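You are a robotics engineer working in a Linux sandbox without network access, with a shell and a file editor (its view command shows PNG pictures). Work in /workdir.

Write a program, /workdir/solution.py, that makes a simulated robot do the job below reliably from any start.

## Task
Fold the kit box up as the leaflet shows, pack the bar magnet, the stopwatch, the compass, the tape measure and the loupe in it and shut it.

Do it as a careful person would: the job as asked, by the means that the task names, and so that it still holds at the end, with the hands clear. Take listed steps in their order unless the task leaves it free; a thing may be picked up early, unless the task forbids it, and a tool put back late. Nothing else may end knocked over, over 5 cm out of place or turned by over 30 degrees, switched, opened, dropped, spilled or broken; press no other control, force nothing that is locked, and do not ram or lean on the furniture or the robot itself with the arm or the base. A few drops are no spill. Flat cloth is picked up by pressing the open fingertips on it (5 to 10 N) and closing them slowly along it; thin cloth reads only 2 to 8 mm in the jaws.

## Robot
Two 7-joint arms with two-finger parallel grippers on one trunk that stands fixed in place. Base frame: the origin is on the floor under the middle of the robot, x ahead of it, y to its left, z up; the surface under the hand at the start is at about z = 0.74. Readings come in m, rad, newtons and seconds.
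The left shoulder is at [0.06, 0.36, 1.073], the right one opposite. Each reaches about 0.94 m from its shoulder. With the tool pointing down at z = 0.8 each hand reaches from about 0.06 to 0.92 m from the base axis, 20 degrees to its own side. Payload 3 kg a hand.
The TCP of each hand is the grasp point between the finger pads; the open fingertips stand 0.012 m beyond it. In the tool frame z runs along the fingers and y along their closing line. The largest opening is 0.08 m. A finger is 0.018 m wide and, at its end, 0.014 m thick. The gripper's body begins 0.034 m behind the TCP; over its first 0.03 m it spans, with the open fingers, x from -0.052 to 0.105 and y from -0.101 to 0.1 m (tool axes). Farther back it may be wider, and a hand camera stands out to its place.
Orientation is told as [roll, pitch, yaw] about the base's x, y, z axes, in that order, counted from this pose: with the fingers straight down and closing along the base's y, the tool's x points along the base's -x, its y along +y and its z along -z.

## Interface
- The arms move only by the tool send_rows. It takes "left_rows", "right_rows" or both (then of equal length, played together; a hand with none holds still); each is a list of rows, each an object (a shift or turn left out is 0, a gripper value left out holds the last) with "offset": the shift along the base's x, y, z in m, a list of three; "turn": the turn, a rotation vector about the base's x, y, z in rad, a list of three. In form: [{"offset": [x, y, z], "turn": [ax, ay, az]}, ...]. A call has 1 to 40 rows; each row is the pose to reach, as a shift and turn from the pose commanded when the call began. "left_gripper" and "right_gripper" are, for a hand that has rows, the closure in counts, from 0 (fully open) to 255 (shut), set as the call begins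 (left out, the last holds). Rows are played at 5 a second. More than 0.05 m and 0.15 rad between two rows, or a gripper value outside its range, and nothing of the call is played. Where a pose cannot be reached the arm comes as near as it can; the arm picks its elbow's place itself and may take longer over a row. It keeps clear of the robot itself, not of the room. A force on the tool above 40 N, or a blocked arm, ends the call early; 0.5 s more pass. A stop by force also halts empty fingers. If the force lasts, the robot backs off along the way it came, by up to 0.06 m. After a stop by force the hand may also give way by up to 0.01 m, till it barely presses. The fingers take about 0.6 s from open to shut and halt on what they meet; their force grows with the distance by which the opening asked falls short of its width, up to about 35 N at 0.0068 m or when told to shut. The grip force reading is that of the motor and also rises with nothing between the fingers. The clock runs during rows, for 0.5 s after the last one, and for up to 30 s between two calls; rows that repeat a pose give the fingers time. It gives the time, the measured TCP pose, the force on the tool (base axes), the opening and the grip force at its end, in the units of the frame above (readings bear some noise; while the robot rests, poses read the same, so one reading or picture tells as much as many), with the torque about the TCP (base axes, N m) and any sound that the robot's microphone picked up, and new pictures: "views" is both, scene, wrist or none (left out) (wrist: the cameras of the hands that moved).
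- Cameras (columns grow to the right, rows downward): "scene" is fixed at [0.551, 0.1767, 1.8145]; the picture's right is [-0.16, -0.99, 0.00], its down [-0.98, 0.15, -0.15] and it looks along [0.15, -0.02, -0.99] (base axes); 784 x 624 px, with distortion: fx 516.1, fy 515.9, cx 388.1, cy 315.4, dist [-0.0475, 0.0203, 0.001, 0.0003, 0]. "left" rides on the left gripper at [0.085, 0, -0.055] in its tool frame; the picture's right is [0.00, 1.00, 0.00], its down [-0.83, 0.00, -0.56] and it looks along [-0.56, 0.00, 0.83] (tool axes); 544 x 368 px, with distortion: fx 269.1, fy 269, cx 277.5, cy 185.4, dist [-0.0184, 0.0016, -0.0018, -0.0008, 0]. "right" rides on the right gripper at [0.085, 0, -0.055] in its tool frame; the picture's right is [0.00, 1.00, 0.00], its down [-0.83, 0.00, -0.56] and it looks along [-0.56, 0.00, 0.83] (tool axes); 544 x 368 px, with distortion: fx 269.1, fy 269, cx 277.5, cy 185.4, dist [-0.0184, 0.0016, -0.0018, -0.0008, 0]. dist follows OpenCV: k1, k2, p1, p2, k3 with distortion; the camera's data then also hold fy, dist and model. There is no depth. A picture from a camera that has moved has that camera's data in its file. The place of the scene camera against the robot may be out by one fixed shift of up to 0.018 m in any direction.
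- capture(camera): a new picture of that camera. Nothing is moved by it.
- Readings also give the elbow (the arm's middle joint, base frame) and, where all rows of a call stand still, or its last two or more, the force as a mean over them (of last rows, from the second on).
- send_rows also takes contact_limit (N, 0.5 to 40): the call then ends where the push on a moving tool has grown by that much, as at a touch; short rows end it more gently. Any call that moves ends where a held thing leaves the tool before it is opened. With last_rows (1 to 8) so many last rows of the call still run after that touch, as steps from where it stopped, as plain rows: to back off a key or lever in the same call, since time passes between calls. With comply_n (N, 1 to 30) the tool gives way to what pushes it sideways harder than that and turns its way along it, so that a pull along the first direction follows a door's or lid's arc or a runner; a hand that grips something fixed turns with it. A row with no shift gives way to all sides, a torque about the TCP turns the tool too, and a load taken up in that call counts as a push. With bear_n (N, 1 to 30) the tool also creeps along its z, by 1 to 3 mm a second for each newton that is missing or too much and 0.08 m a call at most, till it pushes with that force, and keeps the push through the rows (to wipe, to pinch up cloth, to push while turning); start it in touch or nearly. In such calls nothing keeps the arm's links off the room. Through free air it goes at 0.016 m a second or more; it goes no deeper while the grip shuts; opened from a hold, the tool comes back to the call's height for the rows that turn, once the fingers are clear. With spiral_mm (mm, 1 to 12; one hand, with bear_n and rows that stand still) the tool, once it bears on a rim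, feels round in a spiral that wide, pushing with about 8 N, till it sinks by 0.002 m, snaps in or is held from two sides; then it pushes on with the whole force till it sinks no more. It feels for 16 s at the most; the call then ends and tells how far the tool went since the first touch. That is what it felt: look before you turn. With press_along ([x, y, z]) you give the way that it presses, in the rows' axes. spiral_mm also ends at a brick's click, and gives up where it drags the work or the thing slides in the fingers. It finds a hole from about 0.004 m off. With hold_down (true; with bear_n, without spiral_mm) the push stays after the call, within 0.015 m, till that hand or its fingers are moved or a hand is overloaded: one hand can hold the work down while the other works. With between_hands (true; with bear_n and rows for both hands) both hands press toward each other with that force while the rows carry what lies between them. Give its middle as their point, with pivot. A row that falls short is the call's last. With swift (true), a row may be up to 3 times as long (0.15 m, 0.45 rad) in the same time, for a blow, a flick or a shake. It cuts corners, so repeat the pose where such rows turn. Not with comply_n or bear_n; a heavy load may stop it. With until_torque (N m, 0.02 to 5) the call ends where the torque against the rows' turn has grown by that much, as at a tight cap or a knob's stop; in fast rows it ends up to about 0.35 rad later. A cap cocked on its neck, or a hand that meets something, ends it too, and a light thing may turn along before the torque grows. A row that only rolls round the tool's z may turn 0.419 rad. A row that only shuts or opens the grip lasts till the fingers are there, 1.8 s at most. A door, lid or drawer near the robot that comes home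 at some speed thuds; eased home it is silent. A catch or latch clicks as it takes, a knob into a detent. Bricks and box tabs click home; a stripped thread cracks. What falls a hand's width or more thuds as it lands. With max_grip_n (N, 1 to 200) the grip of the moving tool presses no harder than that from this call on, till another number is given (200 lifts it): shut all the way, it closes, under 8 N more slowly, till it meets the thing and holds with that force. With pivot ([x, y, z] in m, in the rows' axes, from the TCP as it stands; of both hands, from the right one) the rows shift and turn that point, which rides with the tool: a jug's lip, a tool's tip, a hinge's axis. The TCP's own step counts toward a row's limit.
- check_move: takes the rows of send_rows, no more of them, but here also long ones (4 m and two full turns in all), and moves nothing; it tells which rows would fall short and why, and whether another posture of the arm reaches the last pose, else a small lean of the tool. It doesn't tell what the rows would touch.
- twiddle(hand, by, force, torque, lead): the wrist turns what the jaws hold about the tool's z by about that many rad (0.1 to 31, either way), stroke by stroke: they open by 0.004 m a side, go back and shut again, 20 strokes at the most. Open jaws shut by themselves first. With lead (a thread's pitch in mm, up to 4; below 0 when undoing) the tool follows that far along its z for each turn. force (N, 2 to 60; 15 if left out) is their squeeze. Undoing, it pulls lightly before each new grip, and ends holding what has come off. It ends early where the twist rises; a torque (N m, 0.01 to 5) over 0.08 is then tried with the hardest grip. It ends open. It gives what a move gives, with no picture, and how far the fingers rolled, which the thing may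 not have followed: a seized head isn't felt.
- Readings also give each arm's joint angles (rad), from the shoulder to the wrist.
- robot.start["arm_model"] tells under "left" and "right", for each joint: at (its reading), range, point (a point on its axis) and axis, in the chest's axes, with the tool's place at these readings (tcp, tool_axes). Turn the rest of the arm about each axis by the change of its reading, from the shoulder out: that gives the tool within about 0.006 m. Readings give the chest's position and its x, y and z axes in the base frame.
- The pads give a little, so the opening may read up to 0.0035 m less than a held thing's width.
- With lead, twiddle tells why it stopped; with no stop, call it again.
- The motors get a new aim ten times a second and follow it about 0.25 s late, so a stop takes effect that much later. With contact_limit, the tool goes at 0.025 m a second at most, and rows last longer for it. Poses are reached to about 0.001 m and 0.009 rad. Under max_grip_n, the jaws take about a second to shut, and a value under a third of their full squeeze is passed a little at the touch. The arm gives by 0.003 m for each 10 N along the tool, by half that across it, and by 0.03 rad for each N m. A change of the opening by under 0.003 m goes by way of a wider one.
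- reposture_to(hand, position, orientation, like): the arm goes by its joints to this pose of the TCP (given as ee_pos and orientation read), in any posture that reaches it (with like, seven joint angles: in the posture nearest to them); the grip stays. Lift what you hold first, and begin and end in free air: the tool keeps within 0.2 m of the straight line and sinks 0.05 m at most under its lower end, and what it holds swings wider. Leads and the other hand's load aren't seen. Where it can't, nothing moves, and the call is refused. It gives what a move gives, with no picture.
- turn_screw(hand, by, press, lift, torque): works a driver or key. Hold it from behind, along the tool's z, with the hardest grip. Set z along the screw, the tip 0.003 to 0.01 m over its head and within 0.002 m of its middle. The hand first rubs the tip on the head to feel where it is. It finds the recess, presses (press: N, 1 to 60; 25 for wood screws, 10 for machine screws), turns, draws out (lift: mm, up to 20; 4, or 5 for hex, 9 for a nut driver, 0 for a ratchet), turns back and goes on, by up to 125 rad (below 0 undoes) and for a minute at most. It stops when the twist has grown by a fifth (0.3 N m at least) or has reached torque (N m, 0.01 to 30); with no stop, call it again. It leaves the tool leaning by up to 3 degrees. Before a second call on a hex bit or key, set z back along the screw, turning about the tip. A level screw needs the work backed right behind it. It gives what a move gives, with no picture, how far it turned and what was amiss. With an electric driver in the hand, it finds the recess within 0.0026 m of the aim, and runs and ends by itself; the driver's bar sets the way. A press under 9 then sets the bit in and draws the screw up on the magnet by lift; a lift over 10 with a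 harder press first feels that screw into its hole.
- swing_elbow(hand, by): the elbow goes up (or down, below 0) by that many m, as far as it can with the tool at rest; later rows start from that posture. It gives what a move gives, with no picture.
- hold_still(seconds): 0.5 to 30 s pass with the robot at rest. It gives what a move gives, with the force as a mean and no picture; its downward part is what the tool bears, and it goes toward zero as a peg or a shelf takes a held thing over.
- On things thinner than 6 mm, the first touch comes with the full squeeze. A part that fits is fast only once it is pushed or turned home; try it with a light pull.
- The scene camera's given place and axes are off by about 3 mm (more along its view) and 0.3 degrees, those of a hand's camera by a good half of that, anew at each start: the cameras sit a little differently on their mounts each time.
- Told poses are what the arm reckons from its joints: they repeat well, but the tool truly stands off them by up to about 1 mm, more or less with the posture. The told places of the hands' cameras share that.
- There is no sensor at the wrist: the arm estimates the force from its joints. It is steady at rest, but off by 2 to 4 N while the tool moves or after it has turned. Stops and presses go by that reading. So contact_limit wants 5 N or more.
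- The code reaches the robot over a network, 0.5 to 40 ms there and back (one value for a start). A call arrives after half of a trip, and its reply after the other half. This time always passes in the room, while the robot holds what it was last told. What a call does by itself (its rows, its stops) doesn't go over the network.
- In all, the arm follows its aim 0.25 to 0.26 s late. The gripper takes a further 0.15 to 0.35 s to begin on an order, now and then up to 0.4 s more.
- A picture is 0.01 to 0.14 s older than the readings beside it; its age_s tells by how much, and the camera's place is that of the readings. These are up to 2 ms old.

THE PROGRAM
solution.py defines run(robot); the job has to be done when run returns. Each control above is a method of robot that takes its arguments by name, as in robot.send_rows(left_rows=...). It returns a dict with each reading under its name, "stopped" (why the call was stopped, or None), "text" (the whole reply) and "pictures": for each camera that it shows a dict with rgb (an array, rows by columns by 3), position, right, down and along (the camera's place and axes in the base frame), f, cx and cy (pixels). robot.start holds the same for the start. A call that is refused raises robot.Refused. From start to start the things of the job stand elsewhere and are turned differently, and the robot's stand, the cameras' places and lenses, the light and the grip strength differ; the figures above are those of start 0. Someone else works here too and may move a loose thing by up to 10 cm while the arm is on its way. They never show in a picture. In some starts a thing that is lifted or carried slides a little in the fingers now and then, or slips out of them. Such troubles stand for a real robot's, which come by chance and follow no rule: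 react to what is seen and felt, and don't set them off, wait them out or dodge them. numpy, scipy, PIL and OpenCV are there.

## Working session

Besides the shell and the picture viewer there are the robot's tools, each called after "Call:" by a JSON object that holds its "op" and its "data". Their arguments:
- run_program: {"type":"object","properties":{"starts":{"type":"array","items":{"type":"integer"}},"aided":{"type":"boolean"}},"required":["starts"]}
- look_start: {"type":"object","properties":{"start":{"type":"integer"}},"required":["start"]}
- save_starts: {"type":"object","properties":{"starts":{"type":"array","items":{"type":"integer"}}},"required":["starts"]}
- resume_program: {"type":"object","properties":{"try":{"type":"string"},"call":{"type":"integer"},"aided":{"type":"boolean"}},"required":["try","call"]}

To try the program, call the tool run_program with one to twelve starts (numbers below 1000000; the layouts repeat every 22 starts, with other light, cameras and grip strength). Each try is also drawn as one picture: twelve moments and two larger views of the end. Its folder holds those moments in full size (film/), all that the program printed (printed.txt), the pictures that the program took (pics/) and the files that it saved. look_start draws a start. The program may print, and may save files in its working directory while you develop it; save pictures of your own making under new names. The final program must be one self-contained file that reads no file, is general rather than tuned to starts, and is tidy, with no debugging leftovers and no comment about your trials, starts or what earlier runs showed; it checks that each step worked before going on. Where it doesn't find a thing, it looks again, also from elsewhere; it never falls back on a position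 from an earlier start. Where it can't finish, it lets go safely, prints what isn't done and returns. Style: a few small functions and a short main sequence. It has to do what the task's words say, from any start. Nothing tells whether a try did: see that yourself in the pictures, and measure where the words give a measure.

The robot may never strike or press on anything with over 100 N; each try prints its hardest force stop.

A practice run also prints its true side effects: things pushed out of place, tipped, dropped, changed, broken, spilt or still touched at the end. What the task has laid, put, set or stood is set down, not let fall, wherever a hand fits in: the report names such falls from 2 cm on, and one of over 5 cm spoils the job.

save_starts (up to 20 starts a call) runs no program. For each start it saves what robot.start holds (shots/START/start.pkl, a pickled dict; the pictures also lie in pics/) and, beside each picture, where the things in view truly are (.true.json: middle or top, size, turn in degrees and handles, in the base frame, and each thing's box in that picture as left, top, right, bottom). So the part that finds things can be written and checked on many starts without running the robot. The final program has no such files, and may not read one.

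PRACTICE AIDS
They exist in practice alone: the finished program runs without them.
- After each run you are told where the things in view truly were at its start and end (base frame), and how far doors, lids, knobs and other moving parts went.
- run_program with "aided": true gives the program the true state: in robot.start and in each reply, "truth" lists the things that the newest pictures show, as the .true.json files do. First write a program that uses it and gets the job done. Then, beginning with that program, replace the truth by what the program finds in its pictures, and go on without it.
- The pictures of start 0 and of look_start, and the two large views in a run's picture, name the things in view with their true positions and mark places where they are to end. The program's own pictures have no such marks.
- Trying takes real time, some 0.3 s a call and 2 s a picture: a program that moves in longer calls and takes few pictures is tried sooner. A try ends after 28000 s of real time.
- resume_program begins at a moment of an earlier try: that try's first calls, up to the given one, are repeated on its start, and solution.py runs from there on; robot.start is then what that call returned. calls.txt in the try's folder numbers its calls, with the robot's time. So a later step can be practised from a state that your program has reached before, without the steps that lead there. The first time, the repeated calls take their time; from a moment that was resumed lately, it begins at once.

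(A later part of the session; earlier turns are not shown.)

```bash
cd /workdir; cat src/a_head.py src/b_*.py src/c_*.py
```

```text
"""Fold the kit box, pack the five things in it and shut it.

Lengths are in mm and angles in degrees. The room frame is the base frame lowered onto
the table top. The box frame has its origin in the middle of the box's floor, with X away
from the robot and Y toward the front wall, which lies on the robot's left.
"""
from collections import namedtuple
from contextlib import suppress
from functools import partial
from itertools import product, takewhile

import cv2
import numpy as np
from scipy.ndimage import maximum_filter1d
from scipy.optimize import minimize
from scipy.spatial.transform import Rotation

TABLE_Z = 740
HANDS = ('left', 'right')
SIDE = {'left': 1, 'right': -1}
X, Y, Z = np.eye(3)
ROOM = np.zeros(3)
TRIES = 3
AGAIN = True                    # what a step returns when it wants another round


class Trouble(Exception):
    """A step did not work."""


def vec(*parts):
    return np.array(parts, float)


def turn(axis, angle):
    return cv2.Rodrigues(axis * np.radians(angle))[0]


def ray(angle, zero=X, quarter=Y):
    """The direction that lies at this angle from `zero` toward `quarter`."""
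    return zero * np.cos(np.radians(angle)) + quarter * np.sin(np.radians(angle))


def wrap(angle, period):
    return (angle + period / 2) % period - period / 2


def place(frame, points):
    """Points of a frame (x, y, yaw) on the table, in the room."""
    return points @ turn(Z, frame[2]).T + vec(frame[0], frame[1], 0)


def unplace(frame, points):
    return (points - vec(frame[0], frame[1], 0)) @ turn(Z, frame[2])


# ---------------------------------------------------------------- the box and the things

def make_panels():
    """name: (parent, a point of its crease, direction away from it, corners) on the flat blank."""
    def strip(*edge):
        return list(edge) + [(-x, y) for x, y in edge[::-1]]

    panels = {
        'floor': (None, (0, 0), Y, strip((86.6, -81.5), (86.6, 81.5))),
        'front': ('floor', (0, 81.5), Y, strip((88, 81.5), (88, 132.5))),
        'top': ('front', (0, 132.5), Y, strip((86, 132.5), (86, 139.4))),
        'inner': ('top', (0, 139.4), Y, strip((85, 139.4), (82, 188.5))),
        'back': ('floor', (0, -81.5), -Y, strip((88, -81.5), (88, -132.8))),
        'lid': ('back', (0, -132.8), -Y, strip((82, -132.8), (82, -285.6))),
        'flap': ('lid', (0, -285.6), -Y, strip((77, -285.6), (66, -329)))}
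    wing = [(8, 0), (16, 17), (26, 26), (38, 34), (55, 42), (130, 42), (146, 0)]
    side = [(86.6, -78.3), (138.2, -78.3), (138.2, 78.3), (86.6, 78.3)]
    ear = [(89.5, 78.3), (136.3, 78.3), (136.3, 117), (127, 136.5), (89.5, 136.5)]
    for s, end in ((1, 'far'), (-1, 'near')):
        panels[end + ' wing'] = ('lid', (s * 82, 0), s * X, [(s * (82 + h), -132.8 - a) for a, h in wing])
        panels[end + ' side'] = ('floor', (s * 86.6, 0), s * X, [(s * x, y) for x, y in side])
        for t, which in ((1, 'front'), (-1, 'back')):
            panels[f'{end} {which} ear'] = (end + ' side', (0, t * 78.3), t * Y, [(s * x, t * y) for x, y in ear])
    return {name: (parent, vec(*crease, 1.5), np.cross(out, Z), np.c_[corners, [1.5] * len(corners)])
            for name, (parent, crease, out, corners) in panels.items()}


PANELS = make_panels()
CONTENTS = np.array(list(product((-84, 84), (-78, 74), (3, 25))))


def box_faces(frame, folds):
    """(corners, normal) of each panel in the room, with the creases folded by `folds`."""
    moves, faces = {None: (turn(Z, frame[2]), vec(frame[0], frame[1], 0))}, {}
    for name, (parent, crease, axis, corners) in PANELS.items():
        R, shift = moves[parent]
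        fold = turn(axis, folds.get(name, 0))
        R, shift = moves[name] = R @ fold, shift + R @ (crease - fold @ crease)
        faces[name] = corners @ R.T + shift, R[:, 2]
    return faces


# tint: None for a thing known by its white dial. A thing's spot is (x, y, direction of its
# width). grips: directions of the jaws, counted from there. slot: its spot in the box.
Thing = namedtuple('Thing', 'tint width length height grips slot')
ANY_WAY = range(-90, 90, 15)
THINGS = {
    'bar magnet': Thing((0.99, -0.06), 18, 72, 16, [0], (-48, -36, 31)),
    'stopwatch': Thing(None, 50, None, 17, range(-45, 46, 15), (6, -5, 82)),
    'compass': Thing(None, 45, None, 17, ANY_WAY, (52, 23, 97)),
    'tape measure': Thing((0.25, -1.24), 48, None, 18, ANY_WAY, (-33, 37, 17)),
    'loupe': Thing((-0.5, -0.34), 34, 34, 22, [0, 90], (41, -51, 1))}
CROWN = np.array([(x, -y, 0) for x in (-4, 4) for y in (28, 34)])


def rim(name, inset=0):
    """Points round the foot of a thing, about its own middle."""
    thing = THINGS[name]
    if thing.length is None:
        return np.array([ray(a) * (thing.width / 2 - inset) for a in range(0, 360, 15)])
    corners = np.array([(1, 1, 0), (-1, 1, 0), (-1, -1, 0), (1, -1, 0)]) * (thing.width / 2, thing.length / 2, 0)
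    return np.linspace(corners, np.roll(corners, 1, 0), 6, endpoint=False).reshape(-1, 3)


def footprint(name):
    return np.r_[rim(name), CROWN] if name == 'stopwatch' else rim(name)


def in_box(frame, spot):
    return bool(np.all(np.abs(unplace(frame, vec(*spot[:2], 0))) < 76))


def lid_room(frame, points):
    """How far points in the box keep from where the lid's wings and flap come down."""
    x, y, _ = unplace(frame, points).T
    return min(80.5 - np.abs(x).max(), 68.5 - y.max())


# ---------------------------------------------------------------- seeing

RIM = 6                         # width of the table's wooden rim
CARD_TINT = (0.20, -0.26)       # log(red / green) and log(blue / green), against the grey table
FINGER = np.array([(x, y, z) for z, w, out in ((2, 12, 58), (-46, 16, 74)) for x in (-w, w) for y in (35, out)])


class View:
    """An undistorted hand-camera picture, with its colours taken against the table's grey."""

    def __init__(self, picture, pose, mount):
        lens = np.array([[picture['f'], 0, picture['cx']], [0, picture['fy'], picture['cy']], [0, 0, 1]])
        tip, R = pose
        self.eye = vec(*picture['position']) * 1000 - TABLE_Z * Z + R @ mount
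        self.matrix = lens @ np.array([picture[k] for k in ('right', 'down', 'along')])
        rgb = cv2.undistort(picture['rgb'].astype(np.float32) + 5, lens, vec(*picture['dist']))
        clear = (rgb.min(2) >= 5).astype(np.uint8)
        for s in (1, -1):
            cv2.fillConvexPoly(clear, cv2.convexHull(self.pixels(tip + FINGER * (1, s, 1) @ R.T).astype(np.int32)), 0)
        self.clear = cv2.erode(clear, np.ones((5, 5))) > 0
        log = np.log(cv2.GaussianBlur(rgb, (0, 0), 0.8) + 1e-3)
        colour = np.dstack([log[..., 0] - log[..., 1], log[..., 2] - log[..., 1], log[..., 1]])
        rows, cols = np.indices(clear.shape)
        rays = np.dstack([cols, rows, np.ones(clear.shape)]) @ np.linalg.inv(self.matrix).T
        self.ground = self.eye + rays * (self.eye[2] / np.maximum(-rays[..., 2:], 1e-3))
        seen = colour[self.clear & (np.linalg.norm(self.ground - self.eye, axis=2) < 3 * self.eye[2])]
        warmth = seen[:, 0] - seen[:, 1]
        self.colour = colour - np.median(seen[warmth < np.percentile(warmth, 12) + 0.2], axis=0)

    def pixels(self, points):
        p = (points - self.eye) @ self.matrix.T
        return p[..., :2] / np.maximum(p[..., 2:], 1)

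    def like(self, tint, deeper=1.0):
        """From 1 where a pixel has this tint, or one up to `deeper` times as strong, down to -1."""
        tint = vec(*tint)
        strength = np.clip(self.colour[..., :2] @ tint / (tint @ tint), 1, deeper)
        off = np.linalg.norm(self.colour[..., :2] - strength[..., None] * tint, axis=2) / np.linalg.norm(tint)
        return (np.clip(2 - 4 * off, -1, 1) * self.clear).astype(np.float32)

    def on_table(self, edge):
        return self.ground[..., 0] > edge + RIM + 4

    def card(self, edge):
        """Card against the table, in light or shade; against the wooden floor, in full light only."""
        lit = np.minimum(self.like(CARD_TINT), np.clip(4 + 10 * self.colour[..., 2], -1, 1))
        return np.where(self.on_table(edge), self.like(CARD_TINT, 1.6), lit * 0.4 * self.clear).astype(np.float32)

    def white(self):
        """Colourless and brighter than its surroundings."""
        light = self.colour[..., 2]
        around = cv2.medianBlur(np.clip(128 + 80 * light, 0, 255).astype(np.uint8), 151) / 80 - 1.6
        grey = 3 - 16 * np.linalg.norm(self.colour[..., :2], axis=2)
        white = np.clip(np.minimum(10 * (light - around) - 2.3, grey), -1, 1) * self.clear
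        return cv2.morphologyEx(white.astype(np.float32), cv2.MORPH_CLOSE, np.ones((3, 3)))

    def sample(self, layer, points):
        """The values of a layer of the picture at these points; 0 where they are out of sight."""
        where = self.pixels(points).astype(np.float32)
        return cv2.remap(layer.astype(np.float32), where[..., 0], where[..., 1], cv2.INTER_LINEAR)

    def cover(self, shapes):
        """The pixels that these convex shapes cover."""
        mask = np.zeros(self.clear.shape, np.uint8)
        for corners in shapes:
            cv2.fillConvexPoly(mask, cv2.convexHull((self.pixels(corners) * 16).astype(np.int32)), 1, shift=4)
        return mask


def grown(mask, by):
    return cv2.dilate(mask, np.ones((2 * by + 1, 2 * by + 1)))


def climb(score, start, steps):
    """The best of `score` near `start`, by trying ever smaller steps."""
    now, best = vec(*start), score(start)
    for size in (8, 4, 2, 1, 0.5):
        better = True
        while better:
            better = False
            for step in np.r_[np.diag(steps), -np.diag(steps)] * size:
                while (value := score(now + step)) > best:
                    now, best, better = now + step, value, True
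    return now, best


def polish(score, start, steps):
    """Go on from there in directions that change several values at once."""
    options = {'initial_simplex': start + 8 * np.r_[[0 * start], np.diag(steps)], 'xatol': 0.2, 'fatol': 5}
    return minimize(lambda at: -score(at), start, method='Nelder-Mead', options=options).x


def box_cover(view, frame, folds):
    faces = box_faces(frame, folds).values()
    return view.cover([corners + 1.5 * normal * np.sign(normal @ (view.eye - corners[0])) for corners, normal in faces])


def agreement(views, edge, frame, folds):
    """How well the box's outline agrees with the card seen over the table, up to 1. Things may lie in the box."""
    right = total = 0
    for view in views:
        card = view.card(edge) * view.on_table(edge)
        card = np.where(view.cover([place(frame, CONTENTS)]), np.maximum(card, 0), card)
        mask = box_cover(view, frame, folds)
        halo = grown(mask, 30) - mask
        right += (card * mask).sum() - (np.maximum(card, 0) * halo).sum()
        total += (np.abs(card) * mask).sum()
    return right / max(total, 5000)


def fit_box(views, edge, frame, folds, free=()):
    """Lay the box's outline on the card in the views: its frame, its folds and how well it fits.

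    The `free` creases are measured too; where the views cannot tell, they stay as given.
    """
    cards = [view.card(edge) for view in views]
    given = vec(*(folds.get(name, 0) for name in free))

    def state(guess):
        return guess[:3], {**folds, **dict(zip(free, guess[3:]))}

    def score(guess):
        covered = sum(card.ravel() @ box_cover(view, *state(guess)).ravel() for card, view in zip(cards, views))
        return covered - np.abs(guess[3:] - given).sum()

    steps = [1, 1, 0.3] + [1.5] * len(free)
    guess = np.r_[climb(lambda at: score(np.r_[at, given]), frame, steps[:3])[0], given]
    for _ in range(1 + bool(free)):
        scan = [np.r_[guess[:3], angles] for angles in product(range(0, 91, 15), repeat=len(free))]
        guess = polish(score, climb(score, max([guess] + scan, key=score), steps)[0], steps)
    return *state(guess), agreement(views, edge, *state(guess))


def find_box(views, edge, folds, free=(), near=None):
    """The best fit of the box: `near` this frame if it fits well there, else anywhere on the table."""
    starts = [vec(edge + 150, y, yaw) for yaw in (0, -40, 40) for y in (50, 150, -50)]
    fits = []
    for start in starts if near is None else [near] + starts:
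        fits.append(fit_box(views, edge, start, folds, free))
        if fits[-1][2] > 0.92:
            break
    return max(fits, key=lambda fit: fit[2])


def find_edge(views):
    """x of the table's front edge: its wooden rim ends where the grey top begins."""
    xs = np.arange(450, 650, 0.5)
    points = np.stack(np.meshgrid(xs, np.arange(-450, 450, 5.0), [0.0], indexing='ij'), -1)[:, :, 0]
    warm = sum(view.sample(view.clear & (view.colour[..., 0] - view.colour[..., 1] > 0.25), points) for view in views)
    seen = sum(view.sample(view.clear, points) for view in views)
    wood = xs[(warm.sum(1) > 0.8 * seen.sum(1)) & (seen.sum(1) > 60)]
    return wood.max() - RIM if len(wood) else None


def thing_cover(view, name, spot, floor):
    """The pixels that show a thing's tint, or its dial."""
    thing = THINGS[name]
    if thing.tint is None:
        return view.cover([place(spot, rim(name, inset=3) + (floor + thing.height - 1) * Z)])
    return view.cover([place(spot, np.r_[rim(name), rim(name) + thing.height * Z] + floor * Z)])


def read_dial(view, middle):
    """Whose dial this is, by the brass round it, and the way in which its red hand points."""
    dial = middle + np.array([[r * ray(a) for r in range(6, 26)] for a in range(0, 360, 3)])
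    red, blue = (view.sample(view.colour[..., i], dial) for i in (0, 1))
    brass = np.percentile((-blue - 1.3 * red)[:, 13:].max(1), 75) > 0.1
    return 'compass' if brass else 'stopwatch', 3 * red[:, :12].mean(1).argmax()


def sightings(view, name, frame):
    """(how well it fits, spot) for each patch of the view that may be this thing."""
    thing = THINGS[name]
    layer = view.like(thing.tint, 1.3) if thing.tint else view.white()
    for patch in cv2.findContours((layer > 0).astype(np.uint8), cv2.RETR_LIST, cv2.CHAIN_APPROX_NONE)[0]:
        hull = cv2.convexHull(patch)
        if cv2.contourArea(hull) < 60:
            continue
        shadow = cv2.moments(view.ground[hull[..., 1], hull[..., 0], :2].astype(np.float32))
        sight = vec(shadow['m10'], shadow['m01'], 0) / max(shadow['m00'], 1) - view.eye
        level = thing.height / 2 if thing.tint else thing.height - 1
        floor = 3 * in_box(frame, view.eye + sight * (1 - level / view.eye[2]))
        x, y, z = view.eye + sight * (1 - (floor + level) / view.eye[2])
        size = thing_cover(view, name, (x, y, 0), floor).sum()
        if abs(y) > 560 or not 480 < x < 1080 or not 0.4 * size < cv2.contourArea(hull) < 1.6 * size:
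            continue
        if thing.tint:
            filled = cv2.fillConvexPoly(layer.copy(), hull, 1).ravel()
            spot, _ = max((climb(lambda at: filled @ thing_cover(view, name, at, floor).ravel(), (x, y, a), [1, 1, 2])
                           for a in (range(0, 180, 30) if thing.length else [0])), key=lambda found: found[1])
        else:
            owner, pointer = read_dial(view, vec(x, y, z))
            spot = vec(x, y, pointer + 90)
            if owner != name:
                continue
        mask = thing_cover(view, name, spot, floor)
        halo = grown(mask, 3 + int(np.sqrt(size) / 6)) - grown(mask, 2)
        yield ((layer > 0) * mask).sum() / max(size, mask.sum()) - ((layer > 0) * halo).sum() / halo.sum(), spot


def find_things(views, frame, names):
    """name: spot of each of these things that the views show."""
    spots = {}
    for name in names:
        found = [pair for view in views for pair in sightings(view, name, frame) if pair[0] > 0.4]
        if found:
            spots[name] = max(found, key=lambda pair: pair[0])[1]
    return spots
```

```bash
cd /workdir; cat src/d_*.py src/e_*.py
```

```text
# ---------------------------------------------------------------- moving
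# A pose is the point between the fingertips and a lean: (x, y, z, yaw, roll, pitch). With no
# lean the fingers point down, the jaws lie along Y and the camera is on the robot's side.

DOWNWARD = np.diag([-1.0, 1, -1])
UPRIGHT = (0, 0, 0)
OPEN = 80
INWARD_SWING = 0.25


def axes(lean):
    return turn(Y, lean[2]) @ turn(X, lean[1]) @ turn(Z, lean[0]) @ DOWNWARD


def wrist_yaw(hand, yaw):
    """The same yaw, within the range of that wrist."""
    return wrap(yaw + 60 * SIDE[hand], 360) - 60 * SIDE[hand]


def lean_of(hand, R):
    yaw, roll, pitch = Rotation.from_matrix(R @ DOWNWARD).as_euler('zxy', degrees=True)
    return wrist_yaw(hand, yaw), roll, pitch


def pose(tip, lean):
    return np.r_[tip, lean].astype(float)


def above(at, rise):
    return at + vec(0, 0, rise, 0, 0, 0)


def level(at, height):
    return above(at, height - at[2])


def backed(at, length):
    """The pose that lies this far back along the fingers."""
    return pose(at[:3] - length * axes(at[3:])[:, 2], at[3:])


def counts(gap):
    return int(round(255 * (1 - min(gap, OPEN) / OPEN)))


class Hands:
    """The two hands. Poses are given in `frame`; a move that ends early raises Trouble."""

    def __init__(self, robot):
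        self.robot, self.reply = robot, robot.start
        self.frame = ROOM
        self.mount = {hand: np.zeros(3) for hand in HANDS}
        self.clicks = 0

    def tool(self, hand):
        """The fingertips' place and the tool's axes in the room."""
        R = Rotation.from_euler('xyz', self.reply[hand + '_orientation']).as_matrix() @ DOWNWARD
        return vec(*self.reply[hand + '_ee_pos']) * 1000 - TABLE_Z * Z + 12 * R[:, 2], R

    def pose(self, hand):
        tip, R = self.tool(hand)
        return pose(unplace(self.frame, tip), lean_of(hand, turn(Z, -self.frame[2]) @ R))

    def gap(self, hand):
        return self.reply[hand + '_finger_gap'] * 1000

    def row(self, hand, at):
        tip, R = self.tool(hand)
        goal = turn(Z, self.frame[2]) @ axes(at[3:])
        offset = place(self.frame, at[:3]) - tip - 12 * (goal[:, 2] - R[:, 2])
        swing, yaw = Rotation.from_matrix(goal @ R.T).as_rotvec(), at[3] - self.pose(hand)[3]
        if abs(yaw) > 150 and yaw * swing[2] < 0:
            swing *= 1 - 2 * np.pi / np.linalg.norm(swing)
        return {'offset': (offset / 1000).tolist(), 'turn': swing.tolist()}

    def can_reach(self, hand, first, *rest):
        rows = [self.row(hand, at) for at in (*np.linspace(self.pose(hand), first, 6)[1:], *rest)]
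        return 'fall short' not in self.robot.check_move(**{hand + '_rows': rows})['text']

    def send(self, **call):
        self.reply = self.robot.send_rows(**call)
        text = self.reply['text']
        self.clicks += sum(line.count('click') for line in text.splitlines() if line.startswith('heard'))
        return self.reply['stopped'] or ('out of reach' in text and 'a pose is out of reach')

    def play(self, paths, step=40, **options):
        """Take the hands through their poses together, by `step` mm a row at most."""
        corners = np.array([[self.pose(hand), *path] for hand, path in paths.items()]).swapaxes(0, 1)
        poses, spin = [], min(0.75 * step, 7.5)
        for a, b in zip(corners, corners[1:]):
            rows = max(np.linalg.norm((b - a)[:, :3], axis=1).max() / step, np.abs(b - a)[:, 3:].sum(1).max() / spin, 1)
            poses += list(np.linspace(a, b, int(np.ceil(rows)) + 1)[1:])
        while poses:
            batch = list(takewhile(lambda at: np.abs(at - poses[0])[:, 3].max() < 140, poses[:40]))
            poses = poses[len(batch):]
            call = {hand + '_rows': [self.row(hand, at[i]) for at in batch] for i, hand in enumerate(paths)}
            stop = self.send(**call, **options)
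            if stop and 'contact_limit' in options:
                return
            if stop:
                raise Trouble(stop)

    def move(self, hand, *path, gap=None, **options):
        if gap is not None:
            options[hand + '_gripper'] = counts(gap)
        self.play({hand: path}, **options)

    def grip(self, hand, gap, force=200):
        """Open or shut the jaws where they are; the opening that they come to."""
        self.send(**{hand + '_rows': [{'offset': [0, 0, 0]}] * 3, hand + '_gripper': counts(gap)}, max_grip_n=force)
        return self.gap(hand)

    def lift(self, hand, rise):
        self.move(hand, *(above(self.pose(hand), z) for z in (2, 5, 10, rise)))

    def let_up(self, hand):
        """Take a hand gently off what it holds down."""
        self.move(hand, *(backed(self.pose(hand), length) for length in (2, 5, 10, 20)))

    def feel(self, hand, at, step=0.8, limit=5):
        """Go to this pose, or till the hand meets something; how far short it stays."""
        self.move(hand, at, step=step, contact_limit=limit)
        return np.linalg.norm((self.pose(hand) - at)[:3])

    def bear(self, hand, force, *path, step=10):
        """Push down with this force along the path, and keep pushing till the hand is moved."""
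        self.move(hand, *path, *[path[-1] if path else self.pose(hand)] * 5, step=step,
                  bear_n=force, press_along=[0, 0, -1], hold_down=True)

    def press(self, hand, at, force):
        """Set the fingertips on card that lies on the table and hold it down."""
        start = level(at, 9 + 9 * np.sin(np.radians(abs(at[4]))))
        self.move(hand, above(start, 25), above(start, 6), start)
        self.feel(hand, above(start, -10))
        self.bear(hand, force)

    def wait(self, seconds):
        self.reply = self.robot.hold_still(seconds=seconds)

    def views(self, *hands):
        self.wait(0.5)
        pictures = {hand: self.robot.capture(camera=hand)['pictures'][hand] for hand in hands}
        return [View(pictures[hand], self.tool(hand), self.mount[hand]) for hand in hands]

    def straighten(self, hand, inward=INWARD_SWING):
        """An arm's posture drifts as it works: bring it back, with the elbow swung this far (rad) inward."""
        joints, like = self.reply[hand + '_joint angles'], [0.1 + inward, 0.2, 0.1 - inward, 1.9, inward / 2, 1.3, 0.2]
        if abs((joints[0] - joints[2]) / 2 - inward) > 0.08:
            with suppress(self.robot.Refused):
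                self.reply = self.robot.reposture_to(hand=hand, position=self.reply[hand + '_ee_pos'],
                                                     orientation=self.reply[hand + '_orientation'], like=like)

    def backed_to(self, hand, height):
        at = self.pose(hand)
        return backed(at, max(height - at[2], 0))

    def withdraw(self, left):
        """Draw both hands back, the left one to this pose in the room and the right one to its mirror image."""
        def go():
            paths = {hand: [self.backed_to(hand, 210), ends[hand]] for hand in HANDS}
            self.play(paths, left_gripper=0, right_gripper=0)

        self.frame = ROOM
        ends = {'left': left, 'right': left * (1, -1, 1, -1, -1, 1)}
        try:
            go()
        except Trouble as trouble:
            print(trouble)
            self.come_free()
            go()
        for hand in HANDS:
            self.straighten(hand)

    def come_free(self):
        """Let go of any card and take the hands apart and off the walls, one at a time and each as far as it can."""
        self.frame = ROOM
        if self.reply['left_elbow'][1] > 0.36:
            with suppress(self.robot.Refused):
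                self.reply = self.robot.swing_elbow(hand='left', by=0.1)
        for hand in HANDS:
            if self.gap(hand) < 30:
                self.grip(hand, 34)
        for hand in HANDS * 2:
            x, _, z, yaw, roll, _ = clear = self.backed_to(hand, 130)
            with suppress(Trouble):
                self.move(hand, clear, vec(max(x, 540), 190 * SIDE[hand], z, yaw, roll / 2, 0), step=15)


# ---------------------------------------------------------------- keeping track and keeping clear

CELL, CORNER, GRID = 2, vec(380, -620, 0), (380, 620, 90)
AT_EDGE, INWARD = 42, 110       # how far the middle of the box stands from the edge for folding and for packing
OVER_EDGE = [pose((594, 195, 243), (0, 0, 25)), pose((640, 240, 320), (0, 0, 20))]
OVER_TABLE = [pose((590, 250, 340), (0, 0, 0)), pose((720, 195, 280), (0, 0, 0)), pose((620, 320, 260), (0, 0, 15))]


def cells(points):
    return np.clip((points - CORNER) / CELL + 0.5, 0, np.subtract(GRID, 1)).astype(np.int32)


def find_clutter(views, edge, shapes):
    """A height map of what else stands about, taken to rise steeply behind any line that `shapes` don't explain."""
    points = np.moveaxis(np.indices(GRID[:2] + (1,))[..., 0], 0, -1) * CELL + CORNER
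    marks = np.zeros(GRID[:2], np.uint8)
    for view in views:
        lines = np.hypot(*np.gradient(cv2.GaussianBlur(view.colour[..., 2], (0, 0), 1))) > 0.025
        lines &= (grown(view.cover(shapes), 10) | grown(np.uint8(~view.clear), 3)) == 0
        _, labels, stats, _ = cv2.connectedComponentsWithStats(lines.astype(np.uint8))
        long = stats[:, 2:4].max(axis=1) > 70
        marks |= (view.sample(lines & long[labels], points) > 0.5) & (points[..., 0] > edge + 25)
    behind = np.maximum.accumulate(cv2.morphologyEx(marks, cv2.MORPH_CLOSE, np.ones((21, 41))), axis=0)
    return np.minimum(2 * CELL * behind.cumsum(axis=0), 250).astype(np.uint8)


class Space:
    """The free room round things that stand on the table, height by height."""

    def __init__(self, shapes, heights=0):
        for corners in shapes:
            foot, top = cv2.convexHull(cells(corners)[:, [1, 0]].copy()), int(corners[:, 2].max() + 1.5)
            heights = np.maximum(heights, cv2.fillConvexPoly(np.zeros(GRID[:2], np.uint8), foot, top))
        self.levels = np.array([CELL * np.minimum(cv2.distanceTransform(np.uint8(heights <= z), cv2.DIST_L2, 5), 50)
                                for z in range(0, GRID[2] * CELL, CELL)], np.uint8)

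    def room(self, points):
        """How far it is, sideways, from each point to something that reaches higher."""
        x, y, z = cells(points).T
        return self.levels[z, x, y].astype(float)

    def crowding(self, points, margin):
        return (np.maximum(margin - self.room(points), 0) ** 2).sum()


class Rig(Hands):
    """The hands and what they have seen: the table's edge, the box, the things and the clutter."""

    def __init__(self, robot):
        super().__init__(robot)
        self.edge = self.box = self.clutter = None
        self.folds, self.spots, self.fell = {}, {}, {}
        self.tried = {name: [] for name in THINGS}      # yaws of grips that came to nothing

    def see_box(self, views, free):
        """Measure the box's frame and these creases; whether the box was found."""
        frame, folds, fit = find_box(views, self.edge, self.folds, free, near=self.box)
        if fit >= 0.75:
            self.box, self.folds = frame, folds
        return fit >= 0.75

    def look(self, *free):
        """Look at the box by the table's edge. Poses are then given in its frame."""
        for lookout in OVER_EDGE + OVER_TABLE:
            self.withdraw(lookout)
            if self.see_box(self.views(*HANDS), free):
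                self.frame = self.box
                return
        raise Trouble('the box is not in sight')

    def survey(self, *wanted):
        """Look over the table till the box and the wanted things are found. Poses are then given in the room."""
        spots = {}
        for lookout in OVER_TABLE + OVER_EDGE:
            self.withdraw(lookout)
            views = self.views(*HANDS)
            if self.see_box(views, ()):
                spots = {**find_things(views, self.box, THINGS), **spots}
                if all(name in spots for name in wanted):
                    self.spots.update(spots)
                    return
        raise Trouble('not in sight: ' + (', '.join(name for name in wanted if name not in spots) or 'the box'))

    def shapes(self, skip=None):
        things = [place(spot, np.r_[footprint(name), footprint(name) + (THINGS[name].height + 3) * Z])
                  for name, spot in self.spots.items() if name != skip]
        return things + [corners for corners, _ in box_faces(self.box, self.folds).values()]

    def space(self, name, taboo=()):
        """The free room for handling a thing; `taboo` are places where it must not be left."""
        return Space(self.shapes(skip=name) + list(taboo), self.clutter)

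    def edge_at(self, y):
        """X of the table's edge at this Y of the box frame."""
        return (self.edge - place(self.box, y * Y)[0]) / np.cos(np.radians(self.box[2]))

    def work_frame(self, inward):
        return vec(self.edge + inward, 40, 0)


def calibrate(rig, hand):
    """Find how far a hand's camera sits off its told place: that error turns round with the hand."""
    middle, seen = vec(0, 90 * SIDE[hand] - 30, 0), []
    rig.frame = rig.box
    for yaw in vec(45, -135) * SIDE[hand]:
        rig.move(hand, pose(middle - 65 * ray(yaw) + 240 * Z, (yaw, 0, 0)))
        seen.append(place(fit_box(rig.views(hand), rig.edge, rig.box, rig.folds)[0], middle))
    if np.linalg.norm(seen[0] - seen[1]) < 16:
        rig.mount[hand] += (seen[0] - seen[1]) / 2 @ rig.tool(hand)[1]
    rig.withdraw(OVER_TABLE[0])


def get_bearings(rig):
    """Find the table's edge, the box and the things."""
    for lookout in OVER_TABLE[:1] + OVER_EDGE:
        rig.withdraw(lookout)
        views = rig.views(*HANDS)
        rig.edge = find_edge(views)
        if rig.edge:
            break
    else:
        raise Trouble("the table's edge is not in sight")
    rig.box = find_box(views, rig.edge, rig.folds)[0]
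    for hand in HANDS:
        calibrate(rig, hand)
    views = rig.views(*HANDS)
    rig.edge = find_edge(views) or rig.edge
    rig.survey(*THINGS)
    rig.clutter = find_clutter(views, rig.edge, rig.shapes())
```

```bash
cd /workdir; cat src/f_*.py src/h_*.py
```

```text
# ---------------------------------------------------------------- handling the things

SHOULDER, WRIST, REACH = vec(60, 360, 333), 180, 800
LOW, OVER_WALLS = 5, 12         # heights of the fingertips; from the second the gripper's body clears the box
BODY = np.array([(x, y, -46) for x in range(-52, 33, 12) for y in range(-100, 101, 10)]
                + [(x, y, -53) for x in range(45, 106, 12) for y in range(-45, 46, 10)])


def gripper(gap):
    """Points on the underside of the gripper, in its own axes."""
    outline = (0, 0), (7, 0), (14, 0), (19, -23), (24, -42)
    return np.r_[[(x, s * (gap / 2 + out), z) for x in (-9, 0, 9) for s in (1, -1) for out, z in outline], BODY]


def posed(at, points):
    return at[:3] + points @ axes(at[3:]).T


def reaches(hand, at):
    """Whether the arm has this pose of the room within its length and its wrist's turn."""
    arm = posed(at, -WRIST * Z) - SHOULDER * (1, SIDE[hand], 1)
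    twist = at[3] - np.degrees(np.arctan2(arm[1], arm[0])) + 60 * SIDE[hand]
    return np.linalg.norm(arm) < REACH and abs(twist) < 150 and -80 < at[1] * SIDE[hand] < 480


def opening(rig, name):
    """How wide the jaws open to take this thing."""
    return THINGS[name].width + (10 if in_box(rig.box, rig.spots[name]) else 18)


def choose_grip(rig, name, space, tilts, hands=HANDS):
    """(hand, pose) of the freest grip on a thing, tilted about the jaws' line if it lies far off."""
    (x, y, direction), shape, options = rig.spots[name], gripper(opening(rig, name)), []
    heights = [OVER_WALLS] if in_box(rig.box, rig.spots[name]) else [LOW, OVER_WALLS - 1.5]
    for hand, offset, flip, tilt, z in product(hands, THINGS[name].grips, (-90, 90), tilts, heights):
        lean = lean_of(hand, turn(Z, direction + offset + flip) @ turn(Y, tilt) @ DOWNWARD)
        at = pose((x, y, z + 9 * np.sin(np.radians(abs(tilt)))), lean)
        if reaches(hand, at) and posed(at, shape)[:, 2].min() > 4:
            effort = abs(tilt) + abs(lean[0] + 45 * SIDE[hand]) / 5 + 15 * z - y * SIDE[hand]
            effort += abs(offset) * (name == 'stopwatch')
            effort += 80 * sum(abs(lean[0] - yaw) < 10 for yaw in rig.tried[name])
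            options.append((space.crowding(posed(at, shape), 12) + effort, hand, at))
    for _, hand, at in sorted(options, key=lambda option: option[0])[:25]:
        if rig.can_reach(hand, level(at, min(rig.pose(hand)[2], 240)), above(at, 70), at):
            return hand, at
    return None, None


def aim(rig, hand, name, space, tilts, at):
    """Look closely at a thing from over this grip; the grip as it is then to be."""
    rig.move(hand, level(at, 240))
    for _ in range(TRIES):
        rig.move(hand, above(at, 70))
        seen = find_things(rig.views(hand), rig.box, [name])
        if not seen or np.linalg.norm((seen[name] - rig.spots[name])[:2]) > 25:
            raise Trouble(f'the {name} is no longer where it was')
        rig.spots.update(seen)
        before, (_, at) = at, choose_grip(rig, name, space, tilts, [hand])
        if at is None:
            raise Trouble(f'the {name} is out of reach')
        if np.linalg.norm((at - before)[:2]) < 10:
            break
    return at


def pick(rig, name, space, tilts):
    """Grip a thing: the hand, its pose and the thing's foot in its axes."""
    hand, at = choose_grip(rig, name, space, tilts)
    if hand is None:
        raise Trouble(f'the {name} is out of reach')
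    try:
        at = aim(rig, hand, name, space, tilts, at)
    finally:
        rig.tried[name].append(at[3])
    rig.move(hand, *[above(at, 70)] * 4, above(at, 24), gap=opening(rig, name), step=25)
    if rig.feel(hand, at, step=3, limit=8) > 5:
        raise Trouble(f'something is in the way of the grip on the {name}')
    if not -7 < rig.grip(hand, 0, force=20) - THINGS[name].width < 4:
        rig.grip(hand, opening(rig, name))
        raise Trouble(f'the grip on the {name} missed')
    at = rig.pose(hand)
    foot = place((*at[:2], rig.spots[name][2]), footprint(name) + 3 * in_box(rig.box, at) * Z)
    return hand, at, (foot - at[:3]) @ axes(at[3:])


def carry(rig, hand, shape, space, goal):
    """Take the held thing to the goal, as low as it safely goes, and lower it; whether it got there."""
    def free_height(at):
        return next((z for z in range(15, 160, 5) if space.room(posed(level(at, z), shape)).min() > 14), 160)

    way = np.linspace(rig.pose(hand), goal, 20)
    heights = maximum_filter1d([free_height(at) for at in way], 5) + 12
    rig.move(hand, above(way[0], 4), *map(level, way, heights), level(goal, heights[-1]), step=25)
    return rig.feel(hand, goal, step=3, limit=8) < 8


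def shift(rig, name, tilts, choose_goal, taboo=()):
    """Pick a thing up and set it down where `choose_goal` says, or else where it was."""
    space, width = rig.space(name, taboo), THINGS[name].width
    hand, start, foot = pick(rig, name, space, tilts)
    for goal in (choose_goal(rig, hand, name, space, start, foot), start):
        try:
            if rig.gap(hand) < width - 10 or carry(rig, hand, np.r_[gripper(width), foot], space, goal):
                break
        except Trouble as trouble:
            print(trouble)
    else:
        rig.feel(hand, level(rig.pose(hand), start[2]), step=3, limit=8)
    if np.linalg.norm((rig.pose(hand) - start)[:2]) > 10:
        rig.tried[name].clear()
    rig.fell[name] = rig.gap(hand) < width - 10
    rig.grip(hand, width + 7)
    rig.lift(hand, 70)


def parking_place(rig, hand, name, space, start, foot):
    """The nearest free place on the table at which the thing can be gripped upright."""
    def cost(at):
        return (space.crowding(posed(at, shape), 12) + space.crowding(posed(at, foot) * (1, 1, 0), 12)
                + space.crowding(posed(at, foot) + 8 * Z, 45) / 20 + np.linalg.norm(at - start))

    shape = gripper(THINGS[name].width + 7)
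    goals = [pose((x, y * SIDE[hand], start[2] + 0.5), start[3:])
             for x in np.arange(rig.edge + 70, 850, 10) for y in range(100, 421, 10)]
    goals = [at for at in goals if reaches(hand, at) and reaches(hand, pose(at[:3] + 20 * X, UPRIGHT))]
    return min(goals, key=cost, default=start)


def place_in_box(rig, hand, name, space, start, foot):
    """The thing's own slot in the box, or the nearest place that is free."""
    thing, options = THINGS[name], [(np.inf, start)]
    shape = np.r_[gripper(thing.width + 7), foot]
    steps = [0, -2, 2, -4, 4, -8, 8] + [s * d for d in range(14, 115, 8) for s in (1, -1)]
    for dx, dy, spin in product(steps, steps, range(-90, 270, 15)):
        tip = vec(thing.slot[0] + dx, thing.slot[1] + dy, OVER_WALLS + 1.5 * (start[2] > OVER_WALLS - 3))
        at = pose(place(rig.box, tip), (wrist_yaw(hand, rig.box[2] + thing.slot[2] - 90 + spin), 0, 0))
        if np.abs(tip[:2]).max() < 70 and lid_room(rig.box, posed(at, foot)) > 5 and reaches(hand, at):
            effort = np.hypot(dx, dy) + abs(wrap(spin, 180)) / 3 + abs(at[3] - start[3]) / 100
            options.append((effort + space.crowding(posed(at, shape), 5), at))
    return min(options, key=lambda option: option[0])[1]


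def park(rig, name, taboo=()):
    shift(rig, name, range(-36, 37, 9), parking_place, taboo)


def is_packed(rig, name):
    spot = rig.spots[name]
    return in_box(rig.box, spot) and lid_room(rig.box, place(spot, footprint(name))) > 0 and not rig.fell.get(name)


def pack(rig):
    """Set the next thing down in the box; one that cannot be gripped upright is brought nearer first."""
    rig.survey(*(name for name in THINGS if not is_packed(rig, name)))
    for name in (name for name in THINGS if not is_packed(rig, name)):
        space = rig.space(name)
        hand, at = choose_grip(rig, name, space, [0])
        if hand and space.room(posed(at, gripper(opening(rig, name)))).min() > 1:
            shift(rig, name, [0], place_in_box)
            return AGAIN
        if not in_box(rig.box, rig.spots[name]):
            park(rig, name)
            return AGAIN


def clear_work_place(rig):
    """Set aside what lies where the blank is to be slid and folded."""
    rig.survey(*THINGS)
    work = rig.work_frame(AT_EDGE)
    taboo = [corners for frame in np.linspace(rig.box, work, 12) for corners, _ in box_faces(frame, {}).values()]
    for x, ys in ((150, (-342, 203)), (205, (-295, 150))):
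        taboo.append(place(work, np.array(list(product((-140, x), ys, [0])))))
    space = Space(taboo)
    for name, spot in rig.spots.items():
        if space.room(place(spot, rim(name))).min() == 0:
            park(rig, name, taboo)
            return AGAIN


# ---------------------------------------------------------------- the job

def creases_stand(rig, creases):
    """Measure these creases (name: expected angle and its limit); whether all are within their limits."""
    rig.folds.update({name: expected for name, (expected, _) in creases.items()})
    rig.look(*creases)
    rig.folds.update({name: min(rig.folds[name], max(expected, 80) + 3) for name, (expected, _) in creases.items()})
    return all((rig.folds[name] > limit) == (expected > limit) for name, (expected, limit) in creases.items())


def insist(rig, work, creases=None, tries=TRIES):
    """Repeat a step till it goes through, asks for no further round and leaves its creases right."""
    for _ in range(tries):
        try:
            again = work(rig)
        except Trouble as trouble:
            print(trouble)
            rig.come_free()
            again = AGAIN
        if (not creases or creases_stand(rig, creases)) and not again:
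            return
    raise Trouble(f'it did not work in {tries} tries')


def ears(which):
    return partial(fold_ears, which=which), {f'{end} {which} ear': (90, 65) for end in ('near', 'far')}


STEPS = [
    ('find the box and the things', get_bearings),
    ('clear a place for the folding', clear_work_place, None, 9),
    ("slide the blank to the table's edge", slide_to_edge, None, 12),
    ('fold the far side up', fold_far_side, {'far side': (86, 76)}),
    ('fold the near side up', fold_near_side, {'near side': (86, 72)}),
    ('fold the front ears in', *ears('front')),
    ('fold the back ears in', *ears('back')),
    ('fold the front wall over the ears', fold_front, dict.fromkeys(('front', 'far side', 'near side'), (89, 77))),
    ('crease the back wall', crease_back, {'back': (10, 25)}),
    ('fold the far wing in', fold_far_wing, {'far wing': (89, 79)}),
    ('fold the near wing and the flap in', fold_near_wing_and_flap, {'near wing': (89, 76), 'flap': (77, 67)}),
    ('set the box wholly on the table', partial(set_box, inward=INWARD), {'back': (10, 60)}, 4),
    ('pack the five things', pack, None, 24),
    ('stand the lid up', stand_lid, {'back': (38, 26)}),
    ('shut the lid', shut_lid, {'back': (88, 80), 'lid': (91, 83)})]


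def run(robot):
    rig = Rig(robot)
    for done, (what, *step) in enumerate(STEPS):
        try:
            insist(rig, *step)
        except (Trouble, robot.Refused) as trouble:
            print(f'Could not {what}: {trouble}.')
            print('Not done:', '; '.join(what for what, *_ in STEPS[done:]))
            with suppress(Trouble, robot.Refused):
                rig.come_free()
                rig.withdraw(OVER_TABLE[0])
            return
    print('The box is folded, packed and shut.')
```

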